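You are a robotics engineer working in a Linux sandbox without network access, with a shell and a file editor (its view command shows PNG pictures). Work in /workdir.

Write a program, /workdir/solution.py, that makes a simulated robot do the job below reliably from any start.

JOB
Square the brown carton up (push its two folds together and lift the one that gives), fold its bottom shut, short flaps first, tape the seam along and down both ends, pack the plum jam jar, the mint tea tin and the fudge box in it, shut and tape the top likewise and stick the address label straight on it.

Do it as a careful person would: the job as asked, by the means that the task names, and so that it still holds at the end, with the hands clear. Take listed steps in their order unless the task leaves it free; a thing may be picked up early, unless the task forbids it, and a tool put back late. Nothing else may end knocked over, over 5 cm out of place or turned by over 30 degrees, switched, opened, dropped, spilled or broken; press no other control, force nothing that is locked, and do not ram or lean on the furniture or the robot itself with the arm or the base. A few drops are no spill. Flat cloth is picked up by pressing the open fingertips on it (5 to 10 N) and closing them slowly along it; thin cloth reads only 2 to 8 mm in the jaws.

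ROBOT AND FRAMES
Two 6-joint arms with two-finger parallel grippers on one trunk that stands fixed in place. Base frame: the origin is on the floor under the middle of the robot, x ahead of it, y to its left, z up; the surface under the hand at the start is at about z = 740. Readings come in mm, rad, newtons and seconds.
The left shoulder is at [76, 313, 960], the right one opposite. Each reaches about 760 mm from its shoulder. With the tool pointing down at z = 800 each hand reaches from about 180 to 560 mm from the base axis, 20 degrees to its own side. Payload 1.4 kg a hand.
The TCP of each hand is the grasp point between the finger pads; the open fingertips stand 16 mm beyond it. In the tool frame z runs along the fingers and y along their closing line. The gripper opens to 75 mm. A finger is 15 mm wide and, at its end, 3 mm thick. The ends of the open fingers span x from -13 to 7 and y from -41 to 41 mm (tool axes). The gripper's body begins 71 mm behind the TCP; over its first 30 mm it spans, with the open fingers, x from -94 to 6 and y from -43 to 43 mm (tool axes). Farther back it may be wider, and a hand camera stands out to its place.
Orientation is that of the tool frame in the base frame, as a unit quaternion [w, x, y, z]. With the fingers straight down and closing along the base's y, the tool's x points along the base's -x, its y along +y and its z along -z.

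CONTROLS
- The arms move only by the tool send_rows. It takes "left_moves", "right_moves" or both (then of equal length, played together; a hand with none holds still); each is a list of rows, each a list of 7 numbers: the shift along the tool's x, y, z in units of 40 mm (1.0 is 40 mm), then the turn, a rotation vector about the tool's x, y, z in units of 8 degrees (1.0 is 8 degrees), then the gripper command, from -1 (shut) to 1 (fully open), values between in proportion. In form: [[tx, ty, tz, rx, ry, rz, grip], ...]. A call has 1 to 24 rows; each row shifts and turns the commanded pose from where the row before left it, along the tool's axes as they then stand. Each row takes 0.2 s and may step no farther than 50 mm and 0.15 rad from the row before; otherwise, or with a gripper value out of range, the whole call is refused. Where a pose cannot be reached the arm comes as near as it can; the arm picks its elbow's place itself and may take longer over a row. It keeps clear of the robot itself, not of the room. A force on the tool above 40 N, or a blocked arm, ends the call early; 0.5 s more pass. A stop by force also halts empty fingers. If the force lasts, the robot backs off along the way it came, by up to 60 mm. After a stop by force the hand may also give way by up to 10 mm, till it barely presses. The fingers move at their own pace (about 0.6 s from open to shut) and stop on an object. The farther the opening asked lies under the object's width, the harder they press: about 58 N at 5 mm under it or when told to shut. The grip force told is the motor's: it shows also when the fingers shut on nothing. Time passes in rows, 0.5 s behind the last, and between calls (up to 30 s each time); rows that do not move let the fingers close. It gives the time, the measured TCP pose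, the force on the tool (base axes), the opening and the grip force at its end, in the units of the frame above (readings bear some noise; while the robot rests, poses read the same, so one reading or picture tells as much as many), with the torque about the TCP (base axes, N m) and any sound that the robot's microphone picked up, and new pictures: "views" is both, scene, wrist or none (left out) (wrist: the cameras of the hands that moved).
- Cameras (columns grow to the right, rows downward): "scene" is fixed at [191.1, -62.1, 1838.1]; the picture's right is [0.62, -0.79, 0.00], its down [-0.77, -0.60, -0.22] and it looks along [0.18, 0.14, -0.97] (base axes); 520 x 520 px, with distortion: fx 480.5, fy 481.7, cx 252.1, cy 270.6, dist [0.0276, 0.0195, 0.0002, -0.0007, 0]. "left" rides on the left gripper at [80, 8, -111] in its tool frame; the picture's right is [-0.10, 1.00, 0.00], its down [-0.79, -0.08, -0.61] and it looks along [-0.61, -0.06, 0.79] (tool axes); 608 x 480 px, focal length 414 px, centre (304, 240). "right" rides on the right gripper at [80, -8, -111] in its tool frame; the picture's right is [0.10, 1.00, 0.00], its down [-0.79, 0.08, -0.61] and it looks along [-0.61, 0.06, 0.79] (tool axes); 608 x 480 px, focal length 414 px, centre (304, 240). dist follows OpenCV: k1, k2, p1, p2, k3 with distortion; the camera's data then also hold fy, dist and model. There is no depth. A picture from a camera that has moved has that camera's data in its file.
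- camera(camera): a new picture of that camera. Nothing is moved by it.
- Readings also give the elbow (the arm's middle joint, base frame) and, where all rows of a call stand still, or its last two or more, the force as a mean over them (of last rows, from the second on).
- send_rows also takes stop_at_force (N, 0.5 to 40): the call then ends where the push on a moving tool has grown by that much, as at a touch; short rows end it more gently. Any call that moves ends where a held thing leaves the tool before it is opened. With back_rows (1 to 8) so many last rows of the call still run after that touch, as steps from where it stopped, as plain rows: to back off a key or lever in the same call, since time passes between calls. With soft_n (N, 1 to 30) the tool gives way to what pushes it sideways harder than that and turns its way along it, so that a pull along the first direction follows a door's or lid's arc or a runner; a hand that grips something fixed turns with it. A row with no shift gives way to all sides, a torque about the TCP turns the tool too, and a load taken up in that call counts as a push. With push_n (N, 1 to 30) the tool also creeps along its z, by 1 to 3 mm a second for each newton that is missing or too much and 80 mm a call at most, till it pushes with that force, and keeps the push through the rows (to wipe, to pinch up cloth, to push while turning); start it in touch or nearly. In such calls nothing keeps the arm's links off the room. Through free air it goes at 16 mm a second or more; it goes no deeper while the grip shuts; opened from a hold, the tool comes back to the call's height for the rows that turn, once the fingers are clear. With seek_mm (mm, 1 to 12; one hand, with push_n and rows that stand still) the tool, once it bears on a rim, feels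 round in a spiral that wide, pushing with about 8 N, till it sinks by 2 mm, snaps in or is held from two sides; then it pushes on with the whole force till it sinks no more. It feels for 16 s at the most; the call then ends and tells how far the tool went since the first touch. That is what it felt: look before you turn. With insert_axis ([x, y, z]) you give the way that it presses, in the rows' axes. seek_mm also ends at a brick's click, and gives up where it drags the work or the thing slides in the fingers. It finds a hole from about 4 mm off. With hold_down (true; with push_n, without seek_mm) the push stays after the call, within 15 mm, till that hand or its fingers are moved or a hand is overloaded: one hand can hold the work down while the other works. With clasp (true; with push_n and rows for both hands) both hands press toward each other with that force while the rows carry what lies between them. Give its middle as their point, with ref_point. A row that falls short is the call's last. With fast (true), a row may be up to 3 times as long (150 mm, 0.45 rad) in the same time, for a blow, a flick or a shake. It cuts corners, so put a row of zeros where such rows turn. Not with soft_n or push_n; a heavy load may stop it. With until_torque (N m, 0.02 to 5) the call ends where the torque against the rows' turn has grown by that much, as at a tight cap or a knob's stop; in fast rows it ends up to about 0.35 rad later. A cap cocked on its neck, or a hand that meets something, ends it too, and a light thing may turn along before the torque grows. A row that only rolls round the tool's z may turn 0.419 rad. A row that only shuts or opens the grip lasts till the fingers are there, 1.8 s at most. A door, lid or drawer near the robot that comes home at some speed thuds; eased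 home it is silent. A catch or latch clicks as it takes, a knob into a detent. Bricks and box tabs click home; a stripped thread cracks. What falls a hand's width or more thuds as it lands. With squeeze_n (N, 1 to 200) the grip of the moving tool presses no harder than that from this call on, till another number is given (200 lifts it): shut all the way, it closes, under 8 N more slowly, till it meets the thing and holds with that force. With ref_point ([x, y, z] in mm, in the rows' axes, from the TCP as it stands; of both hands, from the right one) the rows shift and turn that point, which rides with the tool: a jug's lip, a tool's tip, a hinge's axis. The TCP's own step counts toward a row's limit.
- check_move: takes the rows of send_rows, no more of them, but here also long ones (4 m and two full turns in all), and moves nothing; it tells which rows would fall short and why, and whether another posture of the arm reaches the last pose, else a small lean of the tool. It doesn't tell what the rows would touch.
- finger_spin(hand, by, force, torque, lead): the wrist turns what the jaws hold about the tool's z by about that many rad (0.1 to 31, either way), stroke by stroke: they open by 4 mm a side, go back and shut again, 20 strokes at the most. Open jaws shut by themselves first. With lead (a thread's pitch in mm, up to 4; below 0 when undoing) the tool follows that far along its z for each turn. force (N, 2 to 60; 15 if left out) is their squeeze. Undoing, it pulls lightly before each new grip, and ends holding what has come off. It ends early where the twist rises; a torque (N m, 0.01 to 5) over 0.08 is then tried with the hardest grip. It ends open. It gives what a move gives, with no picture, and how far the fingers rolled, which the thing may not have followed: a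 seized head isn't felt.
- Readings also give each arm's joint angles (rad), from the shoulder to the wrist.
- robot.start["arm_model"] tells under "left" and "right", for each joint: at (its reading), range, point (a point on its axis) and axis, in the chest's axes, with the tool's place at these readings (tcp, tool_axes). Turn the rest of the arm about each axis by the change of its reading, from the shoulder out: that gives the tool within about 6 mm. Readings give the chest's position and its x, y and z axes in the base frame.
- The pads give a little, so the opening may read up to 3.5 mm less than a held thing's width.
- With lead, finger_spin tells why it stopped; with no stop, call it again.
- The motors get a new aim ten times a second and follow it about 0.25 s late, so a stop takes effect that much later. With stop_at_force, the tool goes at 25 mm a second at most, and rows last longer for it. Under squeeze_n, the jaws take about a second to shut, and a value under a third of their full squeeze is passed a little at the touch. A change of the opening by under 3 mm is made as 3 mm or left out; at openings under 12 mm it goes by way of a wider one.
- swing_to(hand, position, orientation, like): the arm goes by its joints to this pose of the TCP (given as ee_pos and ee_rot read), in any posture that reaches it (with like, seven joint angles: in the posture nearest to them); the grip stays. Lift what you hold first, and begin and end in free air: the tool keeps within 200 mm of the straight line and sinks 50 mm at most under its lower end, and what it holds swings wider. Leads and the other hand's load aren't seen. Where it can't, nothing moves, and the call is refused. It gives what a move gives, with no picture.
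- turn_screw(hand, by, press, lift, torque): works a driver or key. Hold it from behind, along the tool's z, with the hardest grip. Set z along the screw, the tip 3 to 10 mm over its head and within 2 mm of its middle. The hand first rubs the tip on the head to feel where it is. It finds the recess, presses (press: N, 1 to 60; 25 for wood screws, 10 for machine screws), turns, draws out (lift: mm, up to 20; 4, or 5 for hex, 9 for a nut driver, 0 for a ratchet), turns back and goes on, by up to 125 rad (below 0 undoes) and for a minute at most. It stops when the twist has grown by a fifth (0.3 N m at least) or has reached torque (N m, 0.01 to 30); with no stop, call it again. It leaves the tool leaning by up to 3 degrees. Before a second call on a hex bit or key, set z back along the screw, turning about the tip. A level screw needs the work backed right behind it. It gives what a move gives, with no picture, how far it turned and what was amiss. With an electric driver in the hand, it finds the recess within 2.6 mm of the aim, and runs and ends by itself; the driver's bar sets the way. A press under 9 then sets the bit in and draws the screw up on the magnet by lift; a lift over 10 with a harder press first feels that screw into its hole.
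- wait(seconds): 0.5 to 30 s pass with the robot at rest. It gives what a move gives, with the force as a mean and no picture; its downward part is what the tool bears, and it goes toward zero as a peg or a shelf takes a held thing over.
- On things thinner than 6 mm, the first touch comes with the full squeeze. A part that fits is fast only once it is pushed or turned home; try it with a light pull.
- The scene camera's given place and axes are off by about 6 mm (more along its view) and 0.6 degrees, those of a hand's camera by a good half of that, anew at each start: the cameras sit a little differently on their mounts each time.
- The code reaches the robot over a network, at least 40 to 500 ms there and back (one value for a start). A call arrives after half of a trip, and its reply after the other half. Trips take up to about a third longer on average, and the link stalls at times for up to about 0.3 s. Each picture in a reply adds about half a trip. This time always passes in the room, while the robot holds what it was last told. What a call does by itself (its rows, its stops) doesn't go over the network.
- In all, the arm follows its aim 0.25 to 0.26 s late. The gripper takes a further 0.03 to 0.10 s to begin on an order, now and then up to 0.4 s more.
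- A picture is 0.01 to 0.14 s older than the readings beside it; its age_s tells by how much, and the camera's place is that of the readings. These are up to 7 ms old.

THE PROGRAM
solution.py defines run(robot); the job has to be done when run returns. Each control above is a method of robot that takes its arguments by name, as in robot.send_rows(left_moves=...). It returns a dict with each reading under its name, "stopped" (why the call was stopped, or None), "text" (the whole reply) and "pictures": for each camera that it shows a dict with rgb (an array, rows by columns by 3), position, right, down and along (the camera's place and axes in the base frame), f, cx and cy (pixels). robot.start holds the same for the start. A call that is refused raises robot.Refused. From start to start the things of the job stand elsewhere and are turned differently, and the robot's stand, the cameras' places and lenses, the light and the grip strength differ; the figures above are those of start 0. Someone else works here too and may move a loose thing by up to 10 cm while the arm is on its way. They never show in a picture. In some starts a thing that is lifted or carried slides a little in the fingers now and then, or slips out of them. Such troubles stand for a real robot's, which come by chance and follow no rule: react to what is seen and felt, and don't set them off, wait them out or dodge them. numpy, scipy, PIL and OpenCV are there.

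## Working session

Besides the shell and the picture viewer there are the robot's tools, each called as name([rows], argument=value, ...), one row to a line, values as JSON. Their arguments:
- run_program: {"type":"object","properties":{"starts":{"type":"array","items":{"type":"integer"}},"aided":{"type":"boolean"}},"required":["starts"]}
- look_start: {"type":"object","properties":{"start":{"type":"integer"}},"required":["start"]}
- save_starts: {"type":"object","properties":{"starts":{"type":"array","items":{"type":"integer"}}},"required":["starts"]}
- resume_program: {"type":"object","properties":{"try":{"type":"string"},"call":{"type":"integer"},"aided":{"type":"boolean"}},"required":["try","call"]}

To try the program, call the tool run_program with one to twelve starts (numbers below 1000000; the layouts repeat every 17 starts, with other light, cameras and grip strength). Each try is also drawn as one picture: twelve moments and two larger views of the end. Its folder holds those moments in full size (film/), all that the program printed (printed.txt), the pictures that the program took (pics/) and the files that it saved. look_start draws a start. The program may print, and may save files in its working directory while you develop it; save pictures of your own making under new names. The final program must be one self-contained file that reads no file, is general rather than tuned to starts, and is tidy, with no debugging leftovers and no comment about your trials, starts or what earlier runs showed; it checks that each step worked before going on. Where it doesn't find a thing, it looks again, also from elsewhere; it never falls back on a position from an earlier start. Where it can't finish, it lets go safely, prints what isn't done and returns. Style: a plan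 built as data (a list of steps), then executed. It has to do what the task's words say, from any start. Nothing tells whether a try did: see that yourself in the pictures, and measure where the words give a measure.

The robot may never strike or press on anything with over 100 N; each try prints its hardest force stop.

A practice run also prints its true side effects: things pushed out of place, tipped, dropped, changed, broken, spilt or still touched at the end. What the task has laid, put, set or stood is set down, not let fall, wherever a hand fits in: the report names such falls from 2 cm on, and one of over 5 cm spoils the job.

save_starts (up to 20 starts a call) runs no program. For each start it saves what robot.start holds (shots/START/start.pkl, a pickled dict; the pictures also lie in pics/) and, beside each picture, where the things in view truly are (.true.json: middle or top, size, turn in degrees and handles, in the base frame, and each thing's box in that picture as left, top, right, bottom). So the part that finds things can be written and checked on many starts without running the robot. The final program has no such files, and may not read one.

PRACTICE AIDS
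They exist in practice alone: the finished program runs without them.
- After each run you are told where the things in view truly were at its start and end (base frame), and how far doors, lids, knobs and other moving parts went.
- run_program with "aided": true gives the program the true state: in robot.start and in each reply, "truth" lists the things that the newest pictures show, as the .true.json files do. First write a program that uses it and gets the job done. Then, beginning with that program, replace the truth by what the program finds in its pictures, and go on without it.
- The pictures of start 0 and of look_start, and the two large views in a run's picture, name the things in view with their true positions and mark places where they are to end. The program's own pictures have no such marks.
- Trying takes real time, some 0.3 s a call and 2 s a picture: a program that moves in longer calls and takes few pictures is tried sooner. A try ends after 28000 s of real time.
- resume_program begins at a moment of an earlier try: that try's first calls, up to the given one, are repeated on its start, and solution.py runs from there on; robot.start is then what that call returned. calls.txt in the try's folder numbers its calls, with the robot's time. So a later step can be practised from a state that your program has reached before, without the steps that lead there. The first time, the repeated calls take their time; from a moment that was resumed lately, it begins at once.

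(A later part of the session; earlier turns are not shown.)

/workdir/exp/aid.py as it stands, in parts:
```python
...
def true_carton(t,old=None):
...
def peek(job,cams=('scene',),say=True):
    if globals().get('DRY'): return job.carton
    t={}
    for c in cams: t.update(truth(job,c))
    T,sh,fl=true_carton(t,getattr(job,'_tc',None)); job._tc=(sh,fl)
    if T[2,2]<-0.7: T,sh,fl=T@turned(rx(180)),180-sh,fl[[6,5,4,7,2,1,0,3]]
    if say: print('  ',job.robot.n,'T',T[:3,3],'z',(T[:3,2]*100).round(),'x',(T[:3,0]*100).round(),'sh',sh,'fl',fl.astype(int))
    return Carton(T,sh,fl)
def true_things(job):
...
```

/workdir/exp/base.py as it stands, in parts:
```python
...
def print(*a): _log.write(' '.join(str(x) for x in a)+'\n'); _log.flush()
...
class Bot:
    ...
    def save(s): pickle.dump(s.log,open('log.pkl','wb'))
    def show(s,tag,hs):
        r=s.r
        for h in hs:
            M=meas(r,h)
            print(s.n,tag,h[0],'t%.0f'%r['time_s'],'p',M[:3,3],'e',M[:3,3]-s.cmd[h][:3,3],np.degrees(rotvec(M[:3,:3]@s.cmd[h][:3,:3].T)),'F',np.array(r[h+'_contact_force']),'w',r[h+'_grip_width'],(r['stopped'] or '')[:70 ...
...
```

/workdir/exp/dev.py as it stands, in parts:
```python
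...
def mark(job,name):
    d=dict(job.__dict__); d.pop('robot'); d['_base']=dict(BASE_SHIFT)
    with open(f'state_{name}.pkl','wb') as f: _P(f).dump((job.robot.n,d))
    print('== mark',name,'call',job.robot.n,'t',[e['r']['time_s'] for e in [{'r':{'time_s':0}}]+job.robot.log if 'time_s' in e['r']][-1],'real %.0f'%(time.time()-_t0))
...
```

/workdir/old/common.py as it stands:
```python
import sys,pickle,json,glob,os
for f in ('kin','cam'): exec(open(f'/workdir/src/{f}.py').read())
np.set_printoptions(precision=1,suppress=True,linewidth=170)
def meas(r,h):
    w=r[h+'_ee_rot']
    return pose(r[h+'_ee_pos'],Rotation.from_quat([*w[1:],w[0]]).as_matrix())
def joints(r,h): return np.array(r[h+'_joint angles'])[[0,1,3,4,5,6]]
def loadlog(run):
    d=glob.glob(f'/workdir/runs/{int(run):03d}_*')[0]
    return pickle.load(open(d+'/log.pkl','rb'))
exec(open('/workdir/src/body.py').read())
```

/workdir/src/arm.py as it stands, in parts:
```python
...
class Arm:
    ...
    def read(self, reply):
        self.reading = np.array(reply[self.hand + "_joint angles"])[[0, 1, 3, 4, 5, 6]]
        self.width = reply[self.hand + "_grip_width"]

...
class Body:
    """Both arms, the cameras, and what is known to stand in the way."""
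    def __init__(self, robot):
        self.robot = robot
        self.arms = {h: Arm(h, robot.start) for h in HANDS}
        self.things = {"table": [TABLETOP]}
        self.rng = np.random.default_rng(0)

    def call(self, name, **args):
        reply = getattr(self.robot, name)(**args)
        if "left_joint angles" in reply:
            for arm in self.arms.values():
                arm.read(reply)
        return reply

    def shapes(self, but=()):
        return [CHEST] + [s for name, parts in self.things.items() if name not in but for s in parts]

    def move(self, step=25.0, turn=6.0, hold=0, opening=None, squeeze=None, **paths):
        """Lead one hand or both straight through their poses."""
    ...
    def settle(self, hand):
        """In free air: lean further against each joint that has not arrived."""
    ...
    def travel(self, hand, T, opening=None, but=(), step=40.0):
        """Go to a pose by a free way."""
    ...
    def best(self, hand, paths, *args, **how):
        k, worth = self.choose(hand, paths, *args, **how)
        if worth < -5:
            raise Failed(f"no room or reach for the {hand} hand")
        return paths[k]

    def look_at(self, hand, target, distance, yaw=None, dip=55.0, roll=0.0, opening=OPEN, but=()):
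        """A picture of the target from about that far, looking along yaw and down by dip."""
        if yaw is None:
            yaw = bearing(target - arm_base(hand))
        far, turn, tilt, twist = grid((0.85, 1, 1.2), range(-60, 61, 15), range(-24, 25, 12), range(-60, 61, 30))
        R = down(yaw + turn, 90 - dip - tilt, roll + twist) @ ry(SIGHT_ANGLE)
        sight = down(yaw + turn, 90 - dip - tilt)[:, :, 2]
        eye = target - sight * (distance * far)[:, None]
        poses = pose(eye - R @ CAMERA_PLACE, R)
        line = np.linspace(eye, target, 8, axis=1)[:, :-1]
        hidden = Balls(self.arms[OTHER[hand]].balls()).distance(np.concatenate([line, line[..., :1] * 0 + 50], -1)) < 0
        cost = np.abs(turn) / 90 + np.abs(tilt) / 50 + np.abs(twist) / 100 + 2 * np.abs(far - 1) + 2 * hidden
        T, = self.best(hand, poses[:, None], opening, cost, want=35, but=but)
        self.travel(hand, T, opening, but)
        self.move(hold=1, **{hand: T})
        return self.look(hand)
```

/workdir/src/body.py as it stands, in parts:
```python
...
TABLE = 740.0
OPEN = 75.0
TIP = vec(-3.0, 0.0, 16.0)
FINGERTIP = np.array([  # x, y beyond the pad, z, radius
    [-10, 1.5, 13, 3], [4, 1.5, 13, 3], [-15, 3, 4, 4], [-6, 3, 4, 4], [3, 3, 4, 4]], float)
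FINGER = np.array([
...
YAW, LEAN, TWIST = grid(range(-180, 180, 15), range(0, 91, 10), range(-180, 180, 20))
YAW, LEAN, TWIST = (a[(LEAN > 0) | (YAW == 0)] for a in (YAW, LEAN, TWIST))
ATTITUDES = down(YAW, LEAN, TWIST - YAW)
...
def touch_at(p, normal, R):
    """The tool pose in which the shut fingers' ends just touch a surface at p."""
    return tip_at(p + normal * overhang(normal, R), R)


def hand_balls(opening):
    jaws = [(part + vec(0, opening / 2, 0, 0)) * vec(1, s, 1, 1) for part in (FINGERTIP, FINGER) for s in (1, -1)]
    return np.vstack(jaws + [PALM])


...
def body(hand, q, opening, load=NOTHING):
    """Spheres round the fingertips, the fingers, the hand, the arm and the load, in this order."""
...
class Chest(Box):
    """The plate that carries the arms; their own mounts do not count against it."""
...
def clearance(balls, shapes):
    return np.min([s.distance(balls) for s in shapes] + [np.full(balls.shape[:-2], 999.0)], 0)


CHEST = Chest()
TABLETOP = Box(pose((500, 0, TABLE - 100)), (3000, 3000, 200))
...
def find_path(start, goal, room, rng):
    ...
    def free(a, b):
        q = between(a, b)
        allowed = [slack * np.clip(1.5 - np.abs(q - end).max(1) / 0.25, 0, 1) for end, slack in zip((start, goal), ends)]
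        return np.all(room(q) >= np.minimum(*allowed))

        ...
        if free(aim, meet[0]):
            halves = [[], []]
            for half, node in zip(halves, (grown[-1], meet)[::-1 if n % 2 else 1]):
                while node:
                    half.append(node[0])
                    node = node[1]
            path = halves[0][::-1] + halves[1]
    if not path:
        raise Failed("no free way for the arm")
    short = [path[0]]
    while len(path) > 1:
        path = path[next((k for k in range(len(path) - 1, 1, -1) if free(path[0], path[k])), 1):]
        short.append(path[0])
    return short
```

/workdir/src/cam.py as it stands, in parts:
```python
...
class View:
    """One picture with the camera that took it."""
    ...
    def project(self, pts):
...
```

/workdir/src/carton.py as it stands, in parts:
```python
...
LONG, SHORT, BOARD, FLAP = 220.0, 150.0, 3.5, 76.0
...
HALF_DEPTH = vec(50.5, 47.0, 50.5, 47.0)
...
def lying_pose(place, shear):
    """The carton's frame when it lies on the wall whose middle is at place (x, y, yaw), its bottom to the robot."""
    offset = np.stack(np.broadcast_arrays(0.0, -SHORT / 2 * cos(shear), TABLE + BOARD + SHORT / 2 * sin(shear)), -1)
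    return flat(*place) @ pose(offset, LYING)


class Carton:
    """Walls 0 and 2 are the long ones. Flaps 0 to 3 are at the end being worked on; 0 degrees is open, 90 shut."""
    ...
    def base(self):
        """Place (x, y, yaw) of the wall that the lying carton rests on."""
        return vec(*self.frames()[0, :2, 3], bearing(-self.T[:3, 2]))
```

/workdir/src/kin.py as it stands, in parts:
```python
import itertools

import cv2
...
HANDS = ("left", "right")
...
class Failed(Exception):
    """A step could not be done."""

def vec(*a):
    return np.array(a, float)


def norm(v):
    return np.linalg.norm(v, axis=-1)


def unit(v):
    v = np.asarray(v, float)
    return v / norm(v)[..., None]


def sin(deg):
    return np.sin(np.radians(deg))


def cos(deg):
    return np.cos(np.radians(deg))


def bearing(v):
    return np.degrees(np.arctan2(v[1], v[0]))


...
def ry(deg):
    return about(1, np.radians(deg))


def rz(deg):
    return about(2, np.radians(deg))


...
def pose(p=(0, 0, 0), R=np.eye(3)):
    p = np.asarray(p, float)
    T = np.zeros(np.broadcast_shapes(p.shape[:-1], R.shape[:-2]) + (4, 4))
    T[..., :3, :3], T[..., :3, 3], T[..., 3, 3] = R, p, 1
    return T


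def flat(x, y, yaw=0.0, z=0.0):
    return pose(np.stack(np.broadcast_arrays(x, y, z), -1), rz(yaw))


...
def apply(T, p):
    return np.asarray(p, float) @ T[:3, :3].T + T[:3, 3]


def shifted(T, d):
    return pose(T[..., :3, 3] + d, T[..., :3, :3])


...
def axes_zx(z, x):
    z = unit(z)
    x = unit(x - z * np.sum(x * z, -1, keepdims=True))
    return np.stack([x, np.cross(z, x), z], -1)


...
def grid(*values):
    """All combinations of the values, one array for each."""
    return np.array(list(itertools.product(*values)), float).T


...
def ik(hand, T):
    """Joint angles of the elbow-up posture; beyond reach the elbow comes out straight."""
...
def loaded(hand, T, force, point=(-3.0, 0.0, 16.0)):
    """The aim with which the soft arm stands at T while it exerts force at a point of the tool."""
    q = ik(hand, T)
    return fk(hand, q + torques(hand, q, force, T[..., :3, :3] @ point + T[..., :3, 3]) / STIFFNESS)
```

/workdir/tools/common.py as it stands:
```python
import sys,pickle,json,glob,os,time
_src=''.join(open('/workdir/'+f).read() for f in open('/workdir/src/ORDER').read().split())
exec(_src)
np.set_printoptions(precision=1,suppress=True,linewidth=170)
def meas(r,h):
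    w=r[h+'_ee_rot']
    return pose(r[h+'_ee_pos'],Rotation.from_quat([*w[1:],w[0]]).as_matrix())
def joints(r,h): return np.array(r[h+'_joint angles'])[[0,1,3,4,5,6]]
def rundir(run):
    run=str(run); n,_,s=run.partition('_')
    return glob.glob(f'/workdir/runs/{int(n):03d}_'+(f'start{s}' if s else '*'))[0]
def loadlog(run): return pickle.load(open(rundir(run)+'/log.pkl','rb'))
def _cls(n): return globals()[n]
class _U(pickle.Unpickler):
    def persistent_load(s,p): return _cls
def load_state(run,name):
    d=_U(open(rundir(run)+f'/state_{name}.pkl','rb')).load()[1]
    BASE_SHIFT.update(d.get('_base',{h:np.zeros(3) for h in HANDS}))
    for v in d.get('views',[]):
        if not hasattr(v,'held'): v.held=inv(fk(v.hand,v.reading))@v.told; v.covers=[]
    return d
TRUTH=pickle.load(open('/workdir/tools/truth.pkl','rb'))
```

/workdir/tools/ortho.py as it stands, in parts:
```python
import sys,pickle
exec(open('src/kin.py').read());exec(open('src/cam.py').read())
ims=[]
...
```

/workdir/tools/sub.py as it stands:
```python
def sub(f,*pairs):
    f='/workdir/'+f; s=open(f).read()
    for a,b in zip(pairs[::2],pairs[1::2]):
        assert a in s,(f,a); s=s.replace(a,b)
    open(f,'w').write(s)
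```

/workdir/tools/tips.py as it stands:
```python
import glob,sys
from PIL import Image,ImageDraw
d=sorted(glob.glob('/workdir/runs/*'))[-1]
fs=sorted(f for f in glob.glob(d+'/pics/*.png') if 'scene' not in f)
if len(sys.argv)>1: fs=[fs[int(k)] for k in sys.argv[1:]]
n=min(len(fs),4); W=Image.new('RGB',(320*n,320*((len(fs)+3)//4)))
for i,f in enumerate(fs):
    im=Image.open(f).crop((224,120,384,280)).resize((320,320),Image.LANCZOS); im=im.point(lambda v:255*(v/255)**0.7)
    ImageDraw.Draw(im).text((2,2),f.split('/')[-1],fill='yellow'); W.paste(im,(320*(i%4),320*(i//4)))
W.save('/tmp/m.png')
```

resume_program(try="020_start10", call=71, aided=true)

```text
start 10: the program ran to its end; ended at 138 s after 32 calls; force stops 0; side effects: pk carton front bottom is still touched; picture: runs/025_start10/film.png
truly, at the start (base frame, mm): brown carton middle [449.0, 54.0, 742.0], turned -93.0 degrees; plum jam jar middle [568.0, 406.0, 778.0], turned -66.0 degrees; brown carton inside top [404.0, 57.0, 818.0], turned -93.0 degrees; mint tea tin middle [611.0, 310.0, 779.0], turned -66.0 degrees; fudge box middle [513.0, 320.0, 764.0], turned -64.0 degrees; address label middle [485.0, -311.0, 815.0], turned -96.0 degrees; brown carton back bottom flap middle [352.0, -91.0, 751.0], turned to 0.0 degrees (shut 90.0, open 0.0); brown carton back wall middle [441.0, -95.0, 751.0], turned to 178.0 degrees (shut 90.0, open 0.0); brown carton front bottom flap middle [360.0, 59.0, 742.0], turned to 0.0 degrees (shut 90.0, open 0.0); brown carton left bottom flap middle [366.0, 94.0, 748.0], turned to 0.0 degrees (shut 90.0, open 0.0); brown carton left wall middle [451.0, 89.0, 748.0], turned to 2.0 degrees (shut 90.0, open 0.0); brown carton back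 top flap middle [530.0, -100.0, 751.0], turned to 0.0 degrees (shut 90.0, open 0.0); brown carton front top flap middle [538.0, 50.0, 742.0], turned to 0.0 degrees (shut 90.0, open 0.0); brown carton left top flap middle [536.0, 85.0, 748.0], turned to 0.0 degrees (shut 90.0, open 0.0); label feeder middle [511.0, -314.0, 777.0], turned -96.0 degrees
truly, at the end (base frame, mm): brown carton middle [441.0, 79.0, 742.0], turned -90.0 degrees; plum jam jar middle [568.0, 406.0, 778.0], turned -66.0 degrees; brown carton inside top [397.0, 79.0, 819.0], turned -90.0 degrees; mint tea tin middle [611.0, 310.0, 779.0], turned -66.0 degrees; fudge box middle [513.0, 320.0, 764.0], turned -64.0 degrees; address label middle [485.0, -311.0, 815.0], turned -96.0 degrees; brown carton front bottom flap middle [352.0, 80.0, 742.0], turned to -0.0 degrees (shut 90.0, open 0.0); brown carton left bottom flap middle [357.0, 116.0, 756.0], turned to 0.2 degrees (shut 90.0, open 0.0); brown carton back bottom flap middle [351.0, -69.0, 766.0], turned to 1.0 degrees (shut 90.0, open 0.0); brown carton left wall middle [442.0, 115.0, 756.0], turned to 8.1 degrees (shut 90.0, open 0.0); brown carton back wall middle [440.0, -70.0, 767.0], turned to 171.9 degrees (shut 90.0, open 0.0); brown carton right wall middle [440.0, -106.0, 752.0], turned to 8.1 degrees (shut 90.0, open 0.0); brown carton right top flap middle [525.0, -106.0, 752.0], turned to -0.0 degrees (shut 90.0, open 0.0); brown carton back top flap middle [529.0, -70.0, 767.0], turned to 0.0 degrees (shut 90.0, open 0.0); brown carton front top flap middle [530.0, 78.0, 742.0], turned to 0.0 degrees (shut 90.0, open 0.0); brown carton left top flap middle [526.0, 114.0, 756.0], turned to 0.0 degrees (shut 90.0, open 0.0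)
truly, parts that move: brown carton back bottom flap turns from 90 (shut) to 0 (open) degrees: 0 at the start, -0.1 to 3.4 on the way, 1 at the end; brown carton back wall turns from 90 (shut) to 0 (open) degrees: 178 at the start, 141.1 to 178 on the way, 171.9 at the end; brown carton front bottom flap turns from 90 (shut) to 0 (open) degrees: 0 at the start, 0 to 0.3 on the way, -0 at the end; brown carton left bottom flap turns from 90 (shut) to 0 (open) degrees: 0 at the start, 0 to 0.2 on the way, 0.2 at the end; brown carton left wall turns from 90 (shut) to 0 (open) degrees: 2 at the start, 2 to 38.9 on the way, 8.1 at the end; brown carton back top flap turns from 90 (shut) to 0 (open) degrees: 0 at the start, 0 to 0 on the way, 0 at the end; brown carton front top flap turns from 90 (shut) to 0 (open) degrees: 0 at the start, 0 to 0 on the way, 0 at the end; brown carton left top flap turns from 90 (shut) to 0 (open) degrees: 0 at the start, 0 to 0 on the way, 0 at the end
```

```bash
cd /workdir && cat runs/025_start10/out.txt; python3 tools/tips.py
```

```text
# [ 36.6 -17.9 -91.3] [  8.   98.4 -16.1] 24.31568376976645 7.354528276280646 0.7939251827928229
# [ 51.   69.3 -50.9] [-86.   41.7 -29.4] 10.575703980247567 2.2687917081890623 0.4098227948942763
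   76 l tip [299.8  47.2 749.9] e [-0.2 -0.3 -0.9] [ 0.2  0.1 -0.1] F [ 0.  -0.   0.1] w 0.0
   76 r tip [ 368.3 -199.2  751.4] e [-1.1 -0.7 -0.7] [-0.1  0.  -0.1] F [ 0.2  0.7 -0.4] w 0.0
   77 l tip [298.5  48.  744. ] e [ 6.4 -5.4  8.5] [-0.6 -1.9 -0.3] F [ 1.2 -0.4 -5.2] w 0.0
   77 r tip [ 368.4 -198.7  745.5] e [3.1 2.9 9.7] [ 2.  -1.8  0.9] F [ 1.1  1.5 -4.5] w 0.0
[300.5  55.4 743.2] [ 362.3 -195.5  743.4]
   78 l tip [300.2  48.6 748.6] e [ 0.2  1.1 -1.4] [ 0.4  0.  -0.1] F [-0.4 -0.1  0.8] w 0.0
   78 r tip [ 369.7 -198.9  748.7] e [ 0.3 -0.5  1.1] [ 0.5 -0.4  0.1] F [ 1.   1.9 -2.2] w 0.0
   79 l tip [314.   46.9 749.5] e [-0.  -0.5 -0.5] [ 0.3 -0.   0.1] F [ 0.4 -0.2 -0.9] w 0.0
   81 l tip [313.3  47.3 746.8] e [ 22.  -17.7  21.7] [-2.8 -5.6  0.1] F [  1.3  -0.5 -10.4] w 0.0
pin height 2.7541640866248827
      sh 2.0 tilt 0 0 base [439.9  72.7  -1.5] [0 0 0 0 0 0 0 0]
== mark pin call 83 t 124.0 real 19
   84 l tip [313.6  46.9 746.9] e [ 22.2 -18.   21.8] [-2.9 -5.7  0.1] F [  1.3  -0.4 -10.3] w 0.0
   84 r tip [ 366.8 -186.5  749.2] e [ 0.9 -2.8 -0.5] [-0.6 -0.4 -0.8] F [-0.3  1.4 -0.7] w 0.0
   86 l tip [313.1  47.6 746.5] e [ 21.7 -17.3  21.4] [-2.8 -5.6  0.1] F [  1.2  -0.4 -10.3] w 0.0
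   86 r tip [ 366.6 -184.5  765.6] e [ 1.3 -6.5 -5.1] [-1.6  0.2 -1.6] F [ 0.5  3.5 -0.2] w 0.0
      sh 6.6 tilt 0 -0 base [439.9  72.6  -1.4] [0 0 0 0 0 0 0 0]
   88 l tip [313.1  47.6 746.5] e [ 21.7 -17.3  21.4] [-2.8 -5.6  0.1] F [  1.2  -0.4 -10.3] w 0.0
   88 r tip [ 366.9 -180.1  785.8] e [ 4. -9. -6.] [-2.3 -0.5 -2.1] F [ 0.2  4.4 -0.2] w 0.0
      sh 14.5 tilt 0 -0 base [439.9  72.7  -1.5] [0 0 0 0 0 0 0 0]
   92 l tip [313.1  47.6 746.5] e [ 21.7 -17.3  21.4] [-2.8 -5.6  0.1] F [  1.2  -0.4 -10.3] w 0.0
   92 r tip [ 366.6 -173.5  803.8] e [  6.1 -11.6  -7.8] [-2.8 -0.8 -2.6] F [ 0.4  6.1 -0.9] w 0.0
      sh 21.7 tilt 0 -0 base [440.   73.   -1.4] [0 0 0 0 0 0 0 0]
   94 l tip [313.6  48.1 746.7] e [ 22.2 -16.9  21.6] [-2.7 -5.8  0.2] F [  1.2  -0.5 -10.5] w 0.0
   94 r tip [ 368.4 -162.5  824.4] e [ 7.5 -9.8 -4.9] [-2.2 -0.9 -2.4] F [ 0.2  5.1 -0.8] w 0.0
      sh 30.8 tilt -0 -0 base [440.1  74.3  -1.1] [0 0 0 0 0 0 0 0]
   96 l tip [313.6  48.1 746.7] e [ 22.2 -16.9  21.6] [-2.7 -5.8  0.2] F [  1.2  -0.5 -10.5] w 0.0
   96 r tip [ 369.5 -153.2  838.6] e [  8.1 -12.   -6.8] [-2.5 -0.5 -3.2] F [ 0.3  6.1 -1. ] w 0.0
      sh 36.6 tilt -0 -0 base [440.2  74.4  -1.1] [0 0 0 0 0 0 0 0]
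   98 l tip [314.8  51.2 746.6] e [ 23.3 -14.   21.6] [-2.2 -6.1  0.5] F [  0.7  -0.8 -10.2] w 0.0
   98 r tip [ 371.3 -144.6  848.4] e [  9.4 -16.7 -10.8] [-4.2 -0.2 -4.7] F [-0.6  6.2  1.3] w 0.0
      sh 38.7 tilt -0 -0 base [441.2  79.2  -0.4] [0 0 3 0 0 0 0 0]
   100 l tip [314.8  51.2 746.6] e [ 23.3 -14.   21.6] [-2.2 -6.1  0.5] F [  0.7  -0.8 -10.2] w 0.0
   100 r tip [ 363.  -111.4  874.2] e [ 1.5 -0.8  2.1] [ 0.  -0.3 -0.1] F [ 0.8  1.6 -0.8] w 0.0
      sh 8.099999999999994 tilt 0 -0 base [441.3  79.   -0.4] [0 0 1 0 0 0 0 0]
```

View /tmp/m.png

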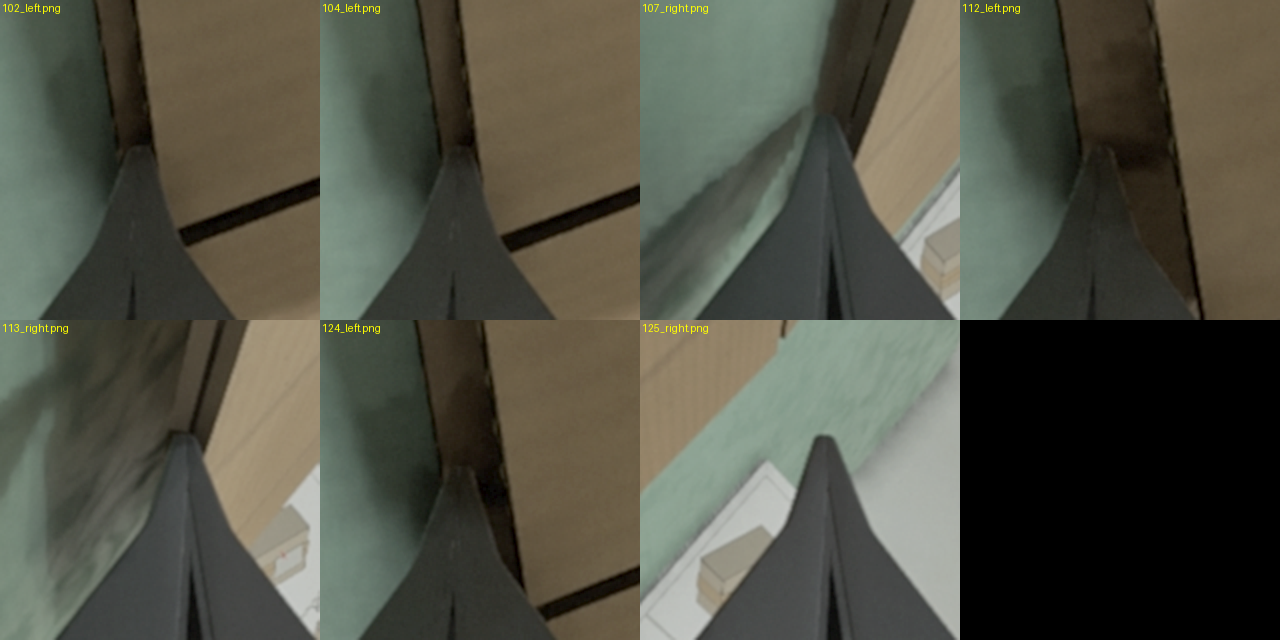

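```bash
cd /workdir && cat src/cam.py src/fit.py src/survey.py; cat > /tmp/a.py <<'E'
exec(open('/workdir/tools/common.py').read())
from PIL import Image,ImageDraw
W=Image.new('RGB',(6*250,3*375))
for s in range(17):
    st=pickle.load(open(f'/workdir/shots/{s}/start.pkl','rb')); v=View(st['pictures']['scene'])
    xs,ys=np.meshgrid(np.linspace(900,-100,250),np.linspace(750,-750,375))
    uv=v.project(np.stack([xs,ys,0*xs+740],-1).reshape(-1,3)); uv=uv[0] if isinstance(uv,tuple) else uv
    im=cv2.remap(v.rgb,uv[:,0].reshape(xs.shape).astype('f4'),uv[:,1].reshape(xs.shape).astype('f4'),cv2.INTER_LINEAR)
    im=Image.fromarray(np.ascontiguousarray(im[::-1])); d=ImageDraw.Draw(im); d.text((2,2),str(s),fill='yellow')
    W.paste(im,(250*(s%6),375*(s//6)))
W.save('/tmp/m.png')
E
python3 /tmp/a.py
```

```text
# ---------------------------------------------------------------- cameras


JAW_OUTLINE = ((8, 18, 3), (-12, 18, 3), (8, -52, 24), (-96, -52, 24))


class View:
    """One picture with the camera that took it."""

    def __init__(self, pic):
        self.rgb = np.asarray(pic["rgb"])
        self.K = np.array([[pic["f"], 0, pic["cx"]], [0, pic.get("fy", pic["f"]), pic["cy"]], [0, 0, 1.0]])
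        self.dist = np.array(pic.get("dist", np.zeros(5)), float)
        u, _, vt = np.linalg.svd(np.column_stack([pic["right"], pic["down"], pic["along"]]))
        self.T = pose(pic["position"], u @ vt)
        self.hand, self.covers = None, []

    def free_mask(self, pad=4.0):
        """255 where the hand's own gripper does not show."""
        mask = np.full(self.rgb.shape[:2], 255, np.uint8)
        if not self.hand:
            return mask
        for s in (1, -1):
            corners = [(x, s * (self.opening / 2 + y), z) for x, z, thick in JAW_OUTLINE for y in (-pad, thick + pad)]
            c = apply(inv(self.held), corners) + vec(0, -pad, 0)
            px = c[:, :2] / c[:, 2:] * self.K[0, 0] + self.K[:2, 2]
            cv2.fillConvexPoly(mask, cv2.convexHull(px.astype(np.int32)), 0)
        mask[-105:] = 0
        return mask

    def project(self, pts):
        c = apply(inv(self.T), pts)
        z = np.maximum(c[..., 2], 1.0)
        x, y = c[..., 0] / z, c[..., 1] / z
        k1, k2, p1, p2, k3 = self.dist
        r2 = np.minimum(x * x + y * y, 1.5)
        g = 1 + r2 * (k1 + r2 * (k2 + r2 * k3))
        xd = x * g + 2 * p1 * x * y + p2 * (r2 + 2 * x * x)
        yd = y * g + p1 * (r2 + 2 * y * y) + 2 * p2 * x * y
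        return np.stack([self.K[0, 0] * xd + self.K[0, 2] - 0.5, self.K[1, 1] * yd + self.K[1, 2] - 0.5], -1)

    def rays(self, px):
        px = np.asarray(px, float)
        n = cv2.undistortPoints((px + 0.5).reshape(-1, 1, 2), self.K, self.dist).reshape(px.shape)
        return np.concatenate([n, np.ones(px.shape[:-1] + (1,))], -1) @ self.T[:3, :3].T

    def on_level(self, px, z):
        d = self.rays(px)
        return self.T[:3, 3] + d * ((z - self.T[2, 3]) / d[..., 2])[..., None]

    def sample(self, pts, img=None, border=0):
        px = self.project(pts).astype(np.float32)
        return cv2.remap(self.rgb if img is None else img, px[..., 0], px[..., 1], cv2.INTER_LINEAR,
                         borderValue=border)

# ---------------------------------------------------------------- fitting outlines to pictures

def edge_map(view):
    """For each pixel, the strength and (doubled) direction of the edge there."""
    lab = cv2.cvtColor(view.rgb.astype(np.float32) / 255, cv2.COLOR_RGB2LAB)
    lab = cv2.GaussianBlur(lab, (0, 0), 0.9)
    gx, gy = (cv2.Sobel(lab, -1, *d) / 8 for d in ((1, 0), (0, 1)))
    power = np.sum(gx * gx + gy * gy, -1)
    floor = (0.4 + 2 * np.median(np.sqrt(power))) ** 2
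    turn = np.dstack([np.sum(gx * gx - gy * gy, -1), 2 * np.sum(gx * gy, -1)])
    edges = turn / (power + floor + 0.45 * np.sqrt(power * floor) + 1e-6)[..., None]
    ridge = np.sqrt(power / cv2.dilate(power + 1e-6, np.ones((5, 5))))
    return edges * (ridge * (view.free_mask() > 0))[..., None]


def loop(points):
    """The segments of a closed line."""
    points = np.asarray(points, float)
    return np.stack([points, np.roll(points, -1, -2)], -2)


def rectangle(a, b, z=0.0):
    return np.array([(-a / 2, -b / 2, z), (a / 2, -b / 2, z), (a / 2, b / 2, z), (-a / 2, b / 2, z)])


def circle(radius, z=0.0, n=20):
    a = np.arange(n) * 360 / n
    return np.c_[radius * cos(a), radius * sin(a), np.full(n, z)]


def carried(T, points):
    """Points of a frame, for one pose or many."""
    points = np.asarray(points, float)
    moved = points.reshape(-1, 3) @ np.swapaxes(T[..., :3, :3], -1, -2) + T[..., None, :3, 3]
    return moved.reshape(T.shape[:-2] + points.shape)


def in_sight(view, points, covers):
    px = view.project(points).round().astype(int)
    h, w = view.rgb.shape[:2]
    seen = (apply(inv(view.T), points)[:, 2] > 40) & (px.min(1) > 2) & (px[:, 0] < w - 3) & (px[:, 1] < h - 3)
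    seen[seen] = view.free_mask()[px[seen, 1], px[seen, 0]] > 0
    for shape in list(covers) + view.covers:
        seen &= ~shape.hides(points, view.T[:3, 3])
    return seen


def fit_outline(views, outline, guess, spread, covers=lambda x: (), rounds=14, tries=250):
    """The parameters for which outline's segments lie best on the pictures' edges, and how well (0 to 1)."""
    rng, mean, cov = np.random.default_rng(1), np.array(guess, float), np.diag(np.square(spread))
    first = outline(mean[None])[0]
    count = (norm(first[:, 1] - first[:, 0]) / 7).astype(int) + 1
    which = np.repeat(np.arange(len(count)), count)
    along = np.concatenate([(np.arange(n) + 0.5) / n for n in count])[:, None]
    maps = [edge_map(v) for v in views]
    for n in range(rounds + 1):
        x = rng.multivariate_normal(mean, cov, tries * (4 if n == 0 else 1)) if n < rounds else mean[None]
        x[0] = mean
        ends = outline(x)[:, which]
        points = ends[..., 0, :] * (1 - along) + ends[..., 1, :] * along
        tangents = unit(ends[0, :, 1] - ends[0, :, 0])
        score, total, hiding = np.zeros(len(x)), 0, covers(mean)
        for view, edges in zip(views, maps):
            seen = in_sight(view, points[0], hiding)
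            if seen.sum() < 3:
                continue
            px = view.project(points[:, seen]).astype(np.float32)
            d = view.project(points[0, seen] + tangents[seen]) - px[0]
            blur = np.clip(0.3 * np.median(px.std(0)), 0.6, 6.0)
            found = cv2.remap(cv2.GaussianBlur(edges, (0, 0), blur), px[..., 0], px[..., 1], cv2.INTER_LINEAR)
            normal = np.c_[d[:, 1] ** 2 - d[:, 0] ** 2, -2 * d[:, 0] * d[:, 1]] / (np.sum(d * d, 1)[:, None] + 1e-9)
            score += np.sum(found * normal, (1, 2))
            total += seen.sum()
        if total < 10:
            return mean, 0.0
        score = score / total - 0.002 * np.sum(((x - guess) / spread) ** 2, 1) * (n < rounds)
        if n < rounds:
            best = x[np.argsort(-score)[:tries // 10]]
            cov = 0.75 * (best - best.mean(0)).T @ (best - best.mean(0)) / len(best) + 0.25 * cov
            mean = best.mean(0)
    return mean, score[0]

# ---------------------------------------------------------------- first look round

UNEXPLORED = [standing(flat(500, 0), (2000, 2000, 85)), standing(flat(800, 0), (420, 900, 275)),
              standing(flat(420, -630, -45), (230, 520, 275))]
SURVEY = [  # hand, target, distance, yaw, dip, roll
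    ("left", (510, 370, 770), 380, 10, 55, 0),
    ("left", (520, 330, 770), 380, 40, 50, -60),
    ("left", (690, 100, 820), 430, -15, 25, 45),
    ("left", (700, 0, 850), 400, -45, 25, -50),
    ("left", (700, 0, 830), 480, -10, 40, 0),
    ("left", (430, 50, 745), 430, -40, 55, 0),
    ("left", (450, 50, 745), 400, -80, 50, 30),
    ("left", (520, -150, 780), 450, -35, 35, -60),
    ("left", (700, -50, 850), 480, -30, 10, 70),
    ("left", (540, 330, 770), 360, -20, 50, 50),
    ("right", (420, -480, 760), 400, -25, 55, 0),
    ("right", (480, -330, 780), 370, -30, 50, 50),
    ("right", (500, -290, 790), 350, 20, 55, -50),
    ("right", (690, -100, 820), 430, 15, 25, -45),
    ("right", (700, 0, 850), 400, 45, 25, 50),
    ("right", (700, 0, 830), 480, 10, 40, 0),
    ("right", (430, 0, 745), 430, 40, 55, 0),
    ("right", (450, 0, 745), 400, 80, 50, -30),
    ("right", (700, 50, 850), 480, 30, 10, -70),
    ("right", (470, -400, 770), 380, 0, 45, 0),
]


def survey(job):
    job.things["unexplored"] = UNEXPLORED
    for hand in HANDS:
        job.swing(hand, job.arms[hand].q)
    job.views = [job.look_at(hand, vec(*target), *how) for hand, target, *how in SURVEY]
    job.points = calibrate(job.views, job.arms)
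```

View /tmp/m.png

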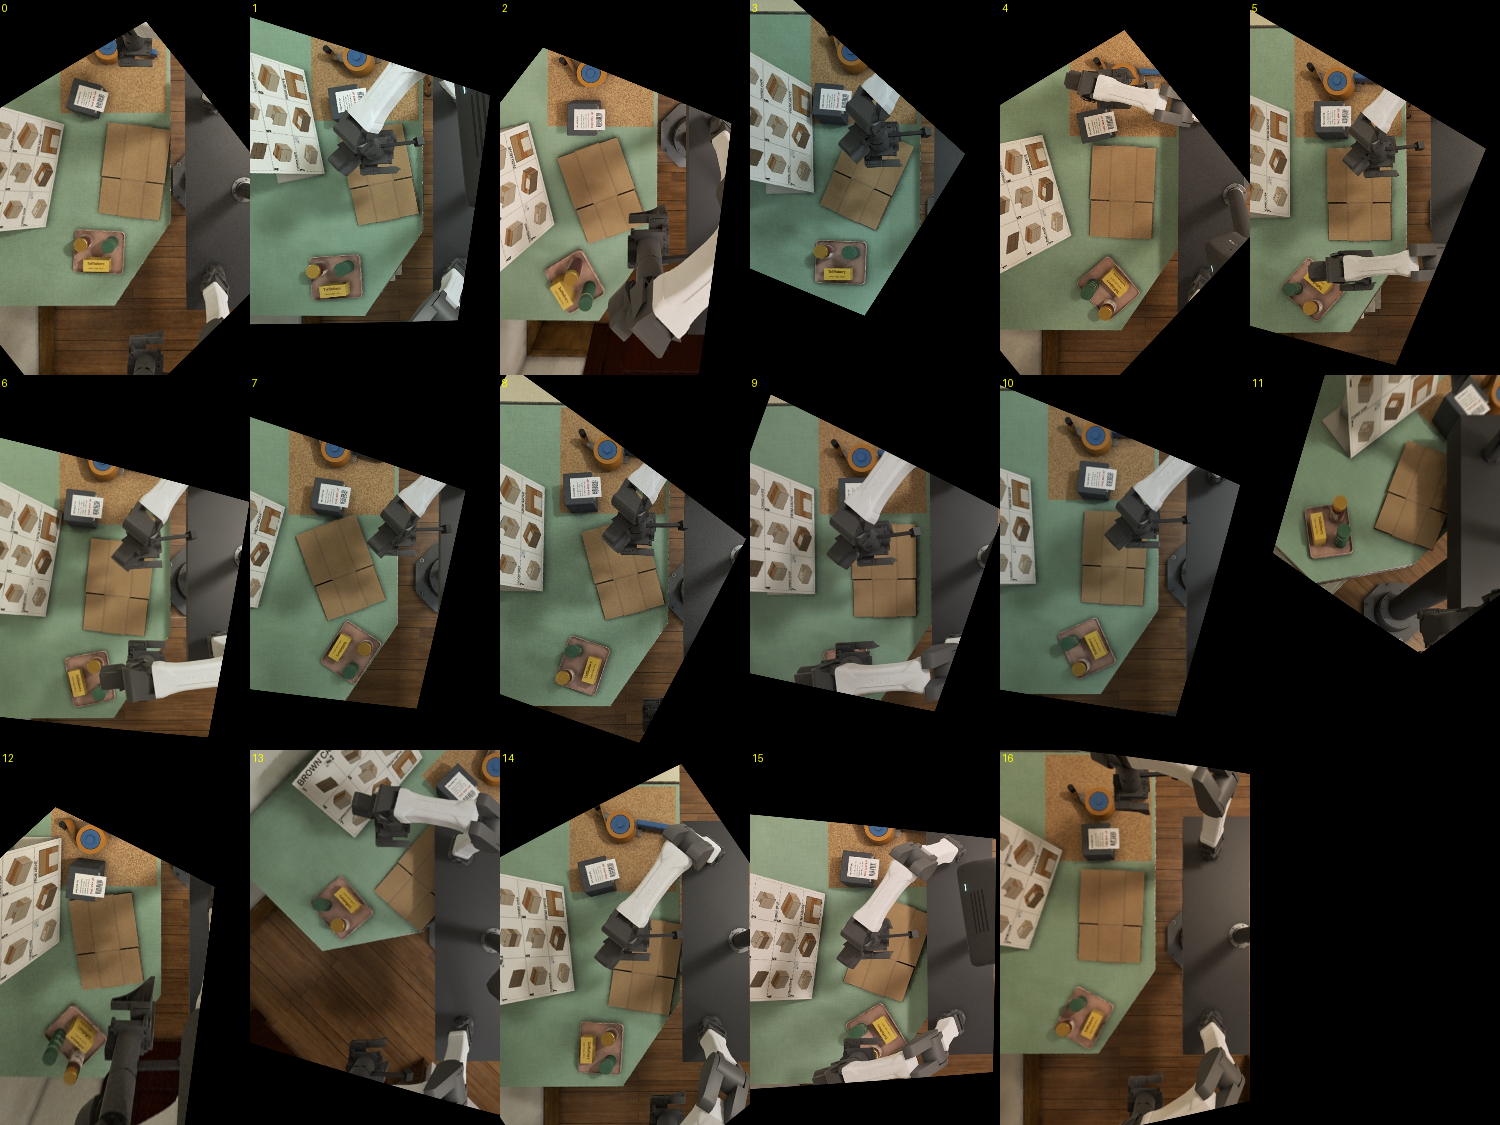

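```bash
cd /workdir && cat exp/e8.py && sed -n 1,60p exp/base.py | head -5; python3 - <<'E'
exec(open('tools/sub.py').read())
sub('src/body.py','''def hand_balls(opening):''','''def toes(p, towards, slant, lean, side):
    """Poses with the toe at p, the fingers' flat slanting towards a direction, and the fingers leaning across it."""
    R = axes_zx(towards * sin(slant)[:, None] - Z * cos(slant)[:, None], side[:, None] * np.cross(Z, towards)) @ ry(-lean)
    return pose(p - R @ TOE, R)


def hand_balls(opening):''')
sub('src/body.py','''TIP = vec(-3.0, 0.0, 16.0)
''','''TIP = vec(-3.0, 0.0, 16.0)
TOE = vec(5.0, 0.0, 15.0)  # the corner of the fingers' ends on the camera's side
''')
sub('src/arm.py','''            raise Failed(f"no room or reach for the {hand} hand")
        return paths[k]
''','''            raise Failed(f"no room or reach for the {hand} hand")
        self.worth += worth
        return paths[k]

    def best_place(self, places, plan, enough=12):
        """Of the first places for which a plan can be made, the one where the arms have most to spare."""
        rated = []
        for place in places:
            self.worth = 0.0
            with contextlib.suppress(Failed):
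                plan(place)
                rated.append((self.worth, place))
            if len(rated) == enough:
                break
        if not rated:
            raise Failed("no place on the table with room to work")
        return max(rated, key=lambda option: option[0])[1]

    def feel_down(self, **poses):
        """Set the fingertips down from above their poses; gives the poses at the height where they landed."""
        self.move(step=10, hold=1, **{h: shifted(T, 8 * Z) for h, T in poses.items()})
        for h in poses:
            self.settle(h)
        self.move(step=4, hold=1, **{h: [T, loaded(h, shifted(T, -2 * Z), -2.5 * Z, TOE)] for h, T in poses.items()})
        return {h: shifted(T, Z * (apply(self.arms[h].pose, TOE) - apply(T, TOE))) for h, T in poses.items()}
''')
sub('src/arm.py','''        self.rng = np.random.default_rng(0)
''','''        self.rng = np.random.default_rng(0)
        self.worth = 0.0
''')
sub('src/kin.py','import itertools\n','import contextlib\nimport itertools\n')
E
cat > src/square.py <<'E'

# ---------------------------------------------------------------- squaring the carton

TABLE_FRICTION = 0.55
FLAP_END = HALF_DEPTH[0] + FLAP
LOOSENED, TIPPED_OVER, FULLY_BENT = 44.0, 112.0, 135.0
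BUT_CARTON = dict(but=("arm", "carton"), touching=("table",))


def lying(place, shear):
    return Carton(lying_pose(place, shear), shear)


def along_short_wall(shear, radius=SHORT, out=BOARD):
    """A point on the short wall that rises, in the frame of the wall that lies on the table."""
    return vec(0, -LONG / 2 - radius * cos(shear) - out * sin(shear), TABLE + BOARD + radius * sin(shear) - out * cos(shear))


def to_far_fold(shear):
    return unit(vec(0, LONG + SHORT * cos(shear), -SHORT * sin(shear)))


def plan_slide(job, carton, goal):
    start, end, paths = flat(*carton.base()), flat(*goal), {}
    top = TABLE + 2 * BOARD + SHORT * sin(carton.shear) * vec(0.2, 1)
    for hand, y, z in zip(HANDS, (80, -150), top):
        spots = np.array([[apply(F, (x, y, z + up)) for F, up in ((start, 50), (start, 0), (end, 0), (end, 50))]
                          for x in (0, 45, 95)])
        options = touch_at(spots[:, None], Z, ATTITUDES[:, None]).reshape(-1, 4, 4, 4)
        other = body("left", ik("left", paths["left"]), 0).reshape(-1, 4) if paths else None
        paths[hand] = job.best(hand, options, 0, np.add.outer((0, 0.2, 0.5), LEAN / 60).ravel(), other=other,
                               but=("carton",) if paths else ("arm", "carton"), touching=("table",))
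    return paths


def slide(job, goal):
    """Press on the flat carton with both hands and draw it to the goal."""
    paths = plan_slide(job, job.carton, goal)
    job.reach({h: P[0] for h, P in paths.items()}, 0)
    drag = {h: 5 * (1.1 * TABLE_FRICTION * unit(P[2, :3, 3] - P[1, :3, 3]) - Z) for h, P in paths.items()}
    job.move(step=8, hold=1, **{h: [P[1], loaded(h, P[1], -5 * Z), loaded(h, P[1], drag[h]), loaded(h, P[2], drag[h])]
                                for h, P in paths.items()})
    job.move(step=12, **{h: [loaded(h, P[2], -3 * Z), P[2], P[3]] for h, P in paths.items()})


def plan_loosening(job, carton):
    F = flat(*carton.base())
    pin, fold = apply(F, (-FLAP_END - 9, -15, TABLE + 3)), apply(F, vec(-20, -LONG / 2 - SHORT - 10, TABLE + 3))
    job.need_table(pin, fold)
    slant, lean, side = grid((22, 27, 32), range(0, 51, 10), (1, -1))
    left, = job.best("left", toes(pin, F[:3, 0], slant, lean, side)[:, None], 0,
                     abs(slant - 27) / 20 + abs(lean - 15) / 100, want=12, **BUT_CARTON)
    slant, lean, side = grid((28, 35, 42), range(0, 41, 10), (1, -1))
    right, = job.best("right", toes(fold, F[:3, 1], slant, lean, side)[:, None], 0,
                      abs(slant - 42) / 30 + abs(lean - 10) / 60, want=12, **BUT_CARTON)
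    return dict(left=left, right=right)


def loosen(job):
    """Dead flat, the folds only lock when pushed: hold the lower flap by its bare rim and raise the free fold."""
    ahead, across = flat(*job.carton.base())[:3, :2].T
    poses = plan_loosening(job, job.carton)
    job.reach({h: shifted(T, 40 * Z) for h, T in poses.items()}, 0)
    left, right = job.feel_down(**poses).values()
    job.move(step=4, hold=1, left=shifted(left, 6.5 * Z), right=shifted(right, 1.5 * Z))
    job.settle("left")
    job.move(step=3, hold=1, left=shifted(left, 6.5 * Z + 15 * ahead))
    pin = pose(job.arms["left"].pose[:3, 3] - 3 * Z, left[:3, :3])
    job.move(step=4, hold=1, left=[pin, loaded("left", pin, ahead - 11 * Z, TOE)])
    pinned = 1.3 < (apply(job.arms["left"].pose, TOE) - apply(left, TOE))[2] < 6.5
    right = shifted(right, 1.5 * Z + 9 * across)
    turn = flat(0, 0, bearing(ahead))[:3, :3]

    def lifted(shear):
        push = min(2 + shear / 6, 6) * turn @ to_far_fold(shear)
        way = turn @ (along_short_wall(shear) - along_short_wall(2))
        return loaded("right", shifted(right, way), push + Z, TOE), loaded("left", pin, ahead - 11 * Z - push * vec(0.5, 0.5, 0), TOE)

    if pinned:
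        job.move(step=3, right=right)
        arc = [lifted(s) for s in np.linspace(2, LOOSENED, 8)]
        job.move(step=6, hold=3, right=[a[0] for a in arc], left=[a[1] for a in arc])
        job.move(step=10, right=[a[0] for a in arc[:1:-1]], left=[a[1] for a in arc[:1:-1]])
    job.move(step=10, left=[pin, shifted(pin, 6 * Z - 15 * ahead), shifted(pin, 50 * Z - 25 * ahead)],
             right=[shifted(right, 20 * Z - 5 * across), shifted(right, 25 * Z - 10 * across), shifted(right, 60 * Z - 10 * across)])
    if not pinned:
        raise Failed("the fingertip missed the lower flap's rim")


def plan_squaring(job, carton):
    F = flat(*carton.base())
    stop = apply(F, (-15, LONG / 2 + 8, TABLE + 3))
    job.need_table(stop)
    for shear in (90, FULLY_BENT):
        job.need_room(lying(carton.base(), shear).shapes(), 8)
    slant, lean, side = grid((38, 45, 52), range(0, 41, 10), (1, -1))
    left, = job.best("left", toes(stop, -F[:3, 1], slant, lean, side)[:, None], 0, abs(slant - 52) / 25 + lean / 100,
                     want=12, **BUT_CARTON)
    shears = np.r_[carton.shear, np.arange(FULLY_BENT, carton.shear + 4, -7.5)[::-1]]
    spots = [along_short_wall(s) + vec(-15, -3, -10) if s < 90 else along_short_wall(s, SHORT - 10, BOARD + 3) - 15 * X
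             for s in shears]
    spots = apply(F, [spots[0] - 10 * Y] + spots)
    spots[:, 2] = np.maximum(spots[:, 2], TABLE + 6)
    slant, lean, side = grid((8, 14, 20), range(0, 51, 10), (1, -1))
    options = np.stack([toes(p, F[:3, 1], slant, lean, side) for p in spots], 1)
    right = job.best("right", options, 0, abs(slant - 14) / 20 + abs(lean - 10) / 100, want=12, **BUT_CARTON)
    return left, right, shears


def push_folds(job):
    """One hand stops a fold; the other pushes the opposite fold towards it, lifts it and bends it over well past square."""
    place = job.carton.base()
    turn, across = rz(place[2]), rz(place[2]) @ Y
    left, right, shears = plan_squaring(job, job.carton)
    job.reach(dict(left=shifted(left, 40 * Z), right=shifted(right[0], 50 * Z)), 0)
    left = job.feel_down(left=left)["left"]
    job.move(step=8, left=loaded("left", left, -9 * Z, TOE), right=right[0])
    job.settle("right")
    dips = np.interp(shears, (0, 80, TIPPED_OVER, FULLY_BENT), (-4, 28, 62, 72))
    sizes = np.interp(shears, (shears[0], 30, 80, TIPPED_OVER, FULLY_BENT), (3, 7, 5.5, 7, 9))
    pushes = [size * turn @ vec(0, cos(dip), -sin(dip)) for size, dip in zip(sizes, dips)]
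    aims = np.array([loaded("right", shifted(T, 5 * across), f, TOE) for T, f in zip(right[1:], pushes)])
    stops = np.array([loaded("left", left, -9 * Z - f * vec(0.6, 0.6, 0), TOE) for f in pushes])
    first = shears < TIPPED_OVER + 1
    job.move(step=7, left=stops[first], right=aims[first])
    job.watch()
    job.things["carton"] = lying(place, FULLY_BENT).shapes()
    job.move(step=15, left=[left, shifted(left, 15 * Z + 30 * across), shifted(left, -170 * left[:3, 2])])
    job.watch()
    job.move(step=6, hold=1, right=aims[~first])
    job.watch()
    job.call("wait", seconds=15)
    job.watch()
    away = right[1:][shears > 75][::-1]
    job.move(step=8, right=[*away, shifted(away[-1], 50 * Z - 20 * across)])
E
cat >> src/arm.py <<'E'

    def reach(self, poses, opening=None):
        """Bring both hands to their poses, first the one whose way is free."""
        try:
            for hand, T in poses.items():
                self.travel(hand, T, opening)
        except Blocked:
            for hand, T in reversed(poses.items()):
                self.travel(hand, T, opening)

    def need_room(self, boxes, spare, but=()):
        points = np.vstack([apply(b.T, LATTICE * b.half) for b in boxes])
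        room = clearance(np.c_[points, np.zeros(len(points))], self.shapes(("table", "carton", *but)))
        if room < spare:
            raise Failed("no room for the carton")
        self.worth += min(room, 40) / 40 - 1

    def need_table(self, *points):
        if min(cv2.pointPolygonTest(self.table, (p[0], p[1]), True) for p in points) < 12:
            raise Failed("too near the table's edge")
E
python3 - <<'E'
exec(open('tools/sub.py').read())
sub('src/kin.py','''def vec(*a):''','''class Blocked(Failed):
    """No free way was found; nothing has moved."""


def vec(*a):''')
sub('src/body.py','raise Failed("no free way for the arm")','raise Blocked("no free way for the arm")')
sub('src/body.py','''CHEST = Chest()''','''LATTICE = grid(np.linspace(-1, 1, 7), (-1, 1), np.linspace(-1, 1, 4)).T
CHEST = Chest()''')
E
echo "$(cat src/ORDER) src/square.py" > src/ORDER; cat src/ORDER
cat > exp/q6.py <<'E'
RESUME=('19','survey')
def see(job,*a):
    job.carton=peek(job,*a); job.things['carton']=job.carton.shapes()
def watch(job): show(job); peek(job)
Body.watch=watch
def main(job):
    job.worth=0; job.table=np.array([(265,-700),(265,190),(500,600),(1000,600),(1000,-700)],'f4'); true_things(job)
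    job.carton=Carton(*true_carton(job.t0)); job.things['carton']=job.carton.shapes()
    x,y,yaw=grid(range(370,540,15),range(-40,160,15),range(-20,21,10)); places=np.c_[x,y,yaw]
    places=places[np.argsort(norm((places-(420,50,0))/(1,1,0.4)))]
    t=time.time()
    def plan(p):
        job.need_room(lying(p,2).shapes(),15); plan_squaring(job,lying(p,10)); plan_loosening(job,lying(p,2))
    goal=job.best_place(places,plan); job.worth=0; plan(goal); print('# goal',goal,job.worth,time.time()-t)
    slide(job,goal); see(job); print(job.carton.base())
    if globals().get('DRY'): job.carton=lying(goal,2); job.things['carton']=job.carton.shapes()
    mark(job,'slid')
    loosen(job); see(job); mark(job,'loose')
    if globals().get('DRY'): job.carton=lying(goal,10); job.things['carton']=job.carton.shapes()
    push_folds(job); see(job); job.call('wait',seconds=10); see(job); mark(job,'square')
E
tools/b exp/q6.py
```

```text
RESUME=('011_start10',36)
def key(a,ex,b,lift=0,sg=25,yaw=0,depth=45,y=27):
    Bx=pose((ex,y,740+lift),rot(Z,yaw)@rot(Y,a))@pose((-127,0,78.5))
    H=Bx@pose((-50.5,0,77),rot(Y,b))
    return H@pose(vec(-depth,0,0),rot(Y,-90)@rot(X,sg)@rot(Z,90)@D0)
def main(B):
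    obstacles(10)
    B.go(left=shifted(B.cmd['left'],vec(0,25,10)),right=shifted(B.cmd['right'],vec(0,-25,30)))
    B.go(left=shifted(B.cmd['left'],vec(0,10,150)),right=shifted(B.cmd['right'],vec(0,0,60)))
    B.go(left=aim(vec(430,20,880),380,-75,30,22))
    T=key(0,586,0)
    T=pose(T[:3,3],key(0,586,22)[:3,:3])
    B.go(right=[shifted(T@pose((0,0,-70)),vec(0,0,50)),T@pose((0,0,-60))],grip=0.6,views='both');B.angles()
    B.go(right=T,step=15,views='wrist');B.angles()
    B.setgrip('right',-1,views='scene');B.angles()
    for k in ((20,530,15,0),(40,460,5,0),(60,400,-5,0),(75,350,-10,0),(90,340,-12,0)):
        B.go(right=key(*k,sg=25+k[0]/4),step=20,turn=5,views='scene',hold=1);B.angles();pb(B)
    B.cam('left')
    B.setgrip('right',0.3,views='scene');B.angles();pb(B)
    B.go(right=B.cmd['right']@pose((0,0,-70)),views='scene');B.angles();pb(B)

import pickle, os
np.set_printoptions(precision=1,suppress=True,linewidth=170)
_log=open('out.txt','w')
def print(*a): _log.write(' '.join(str(x) for x in a)+'\n'); _log.flush()
src/kin.py src/cam.py src/body.py src/arm.py src/calib.py src/fit.py src/carton.py src/survey.py src/square.py
resume 019_start10 call 66
  File "solution.py", line 1222, in main
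    job.worth=0; job.table=np.array([(265,-700),(265,190),(500,600),(1000,600),(1000,-700)],'f4'); true_things(job)
                                                                                                   ~~~~~~~~~~~^^^^^
  File "solution.py", line 1203, in true_things
    t={x['name']:x for x in job.robot.start['truth']}; t.update(all_truth(job))
                            ~~~~~~~~~~~~~~~^^^^^^^^^
KeyError: 'truth'
```

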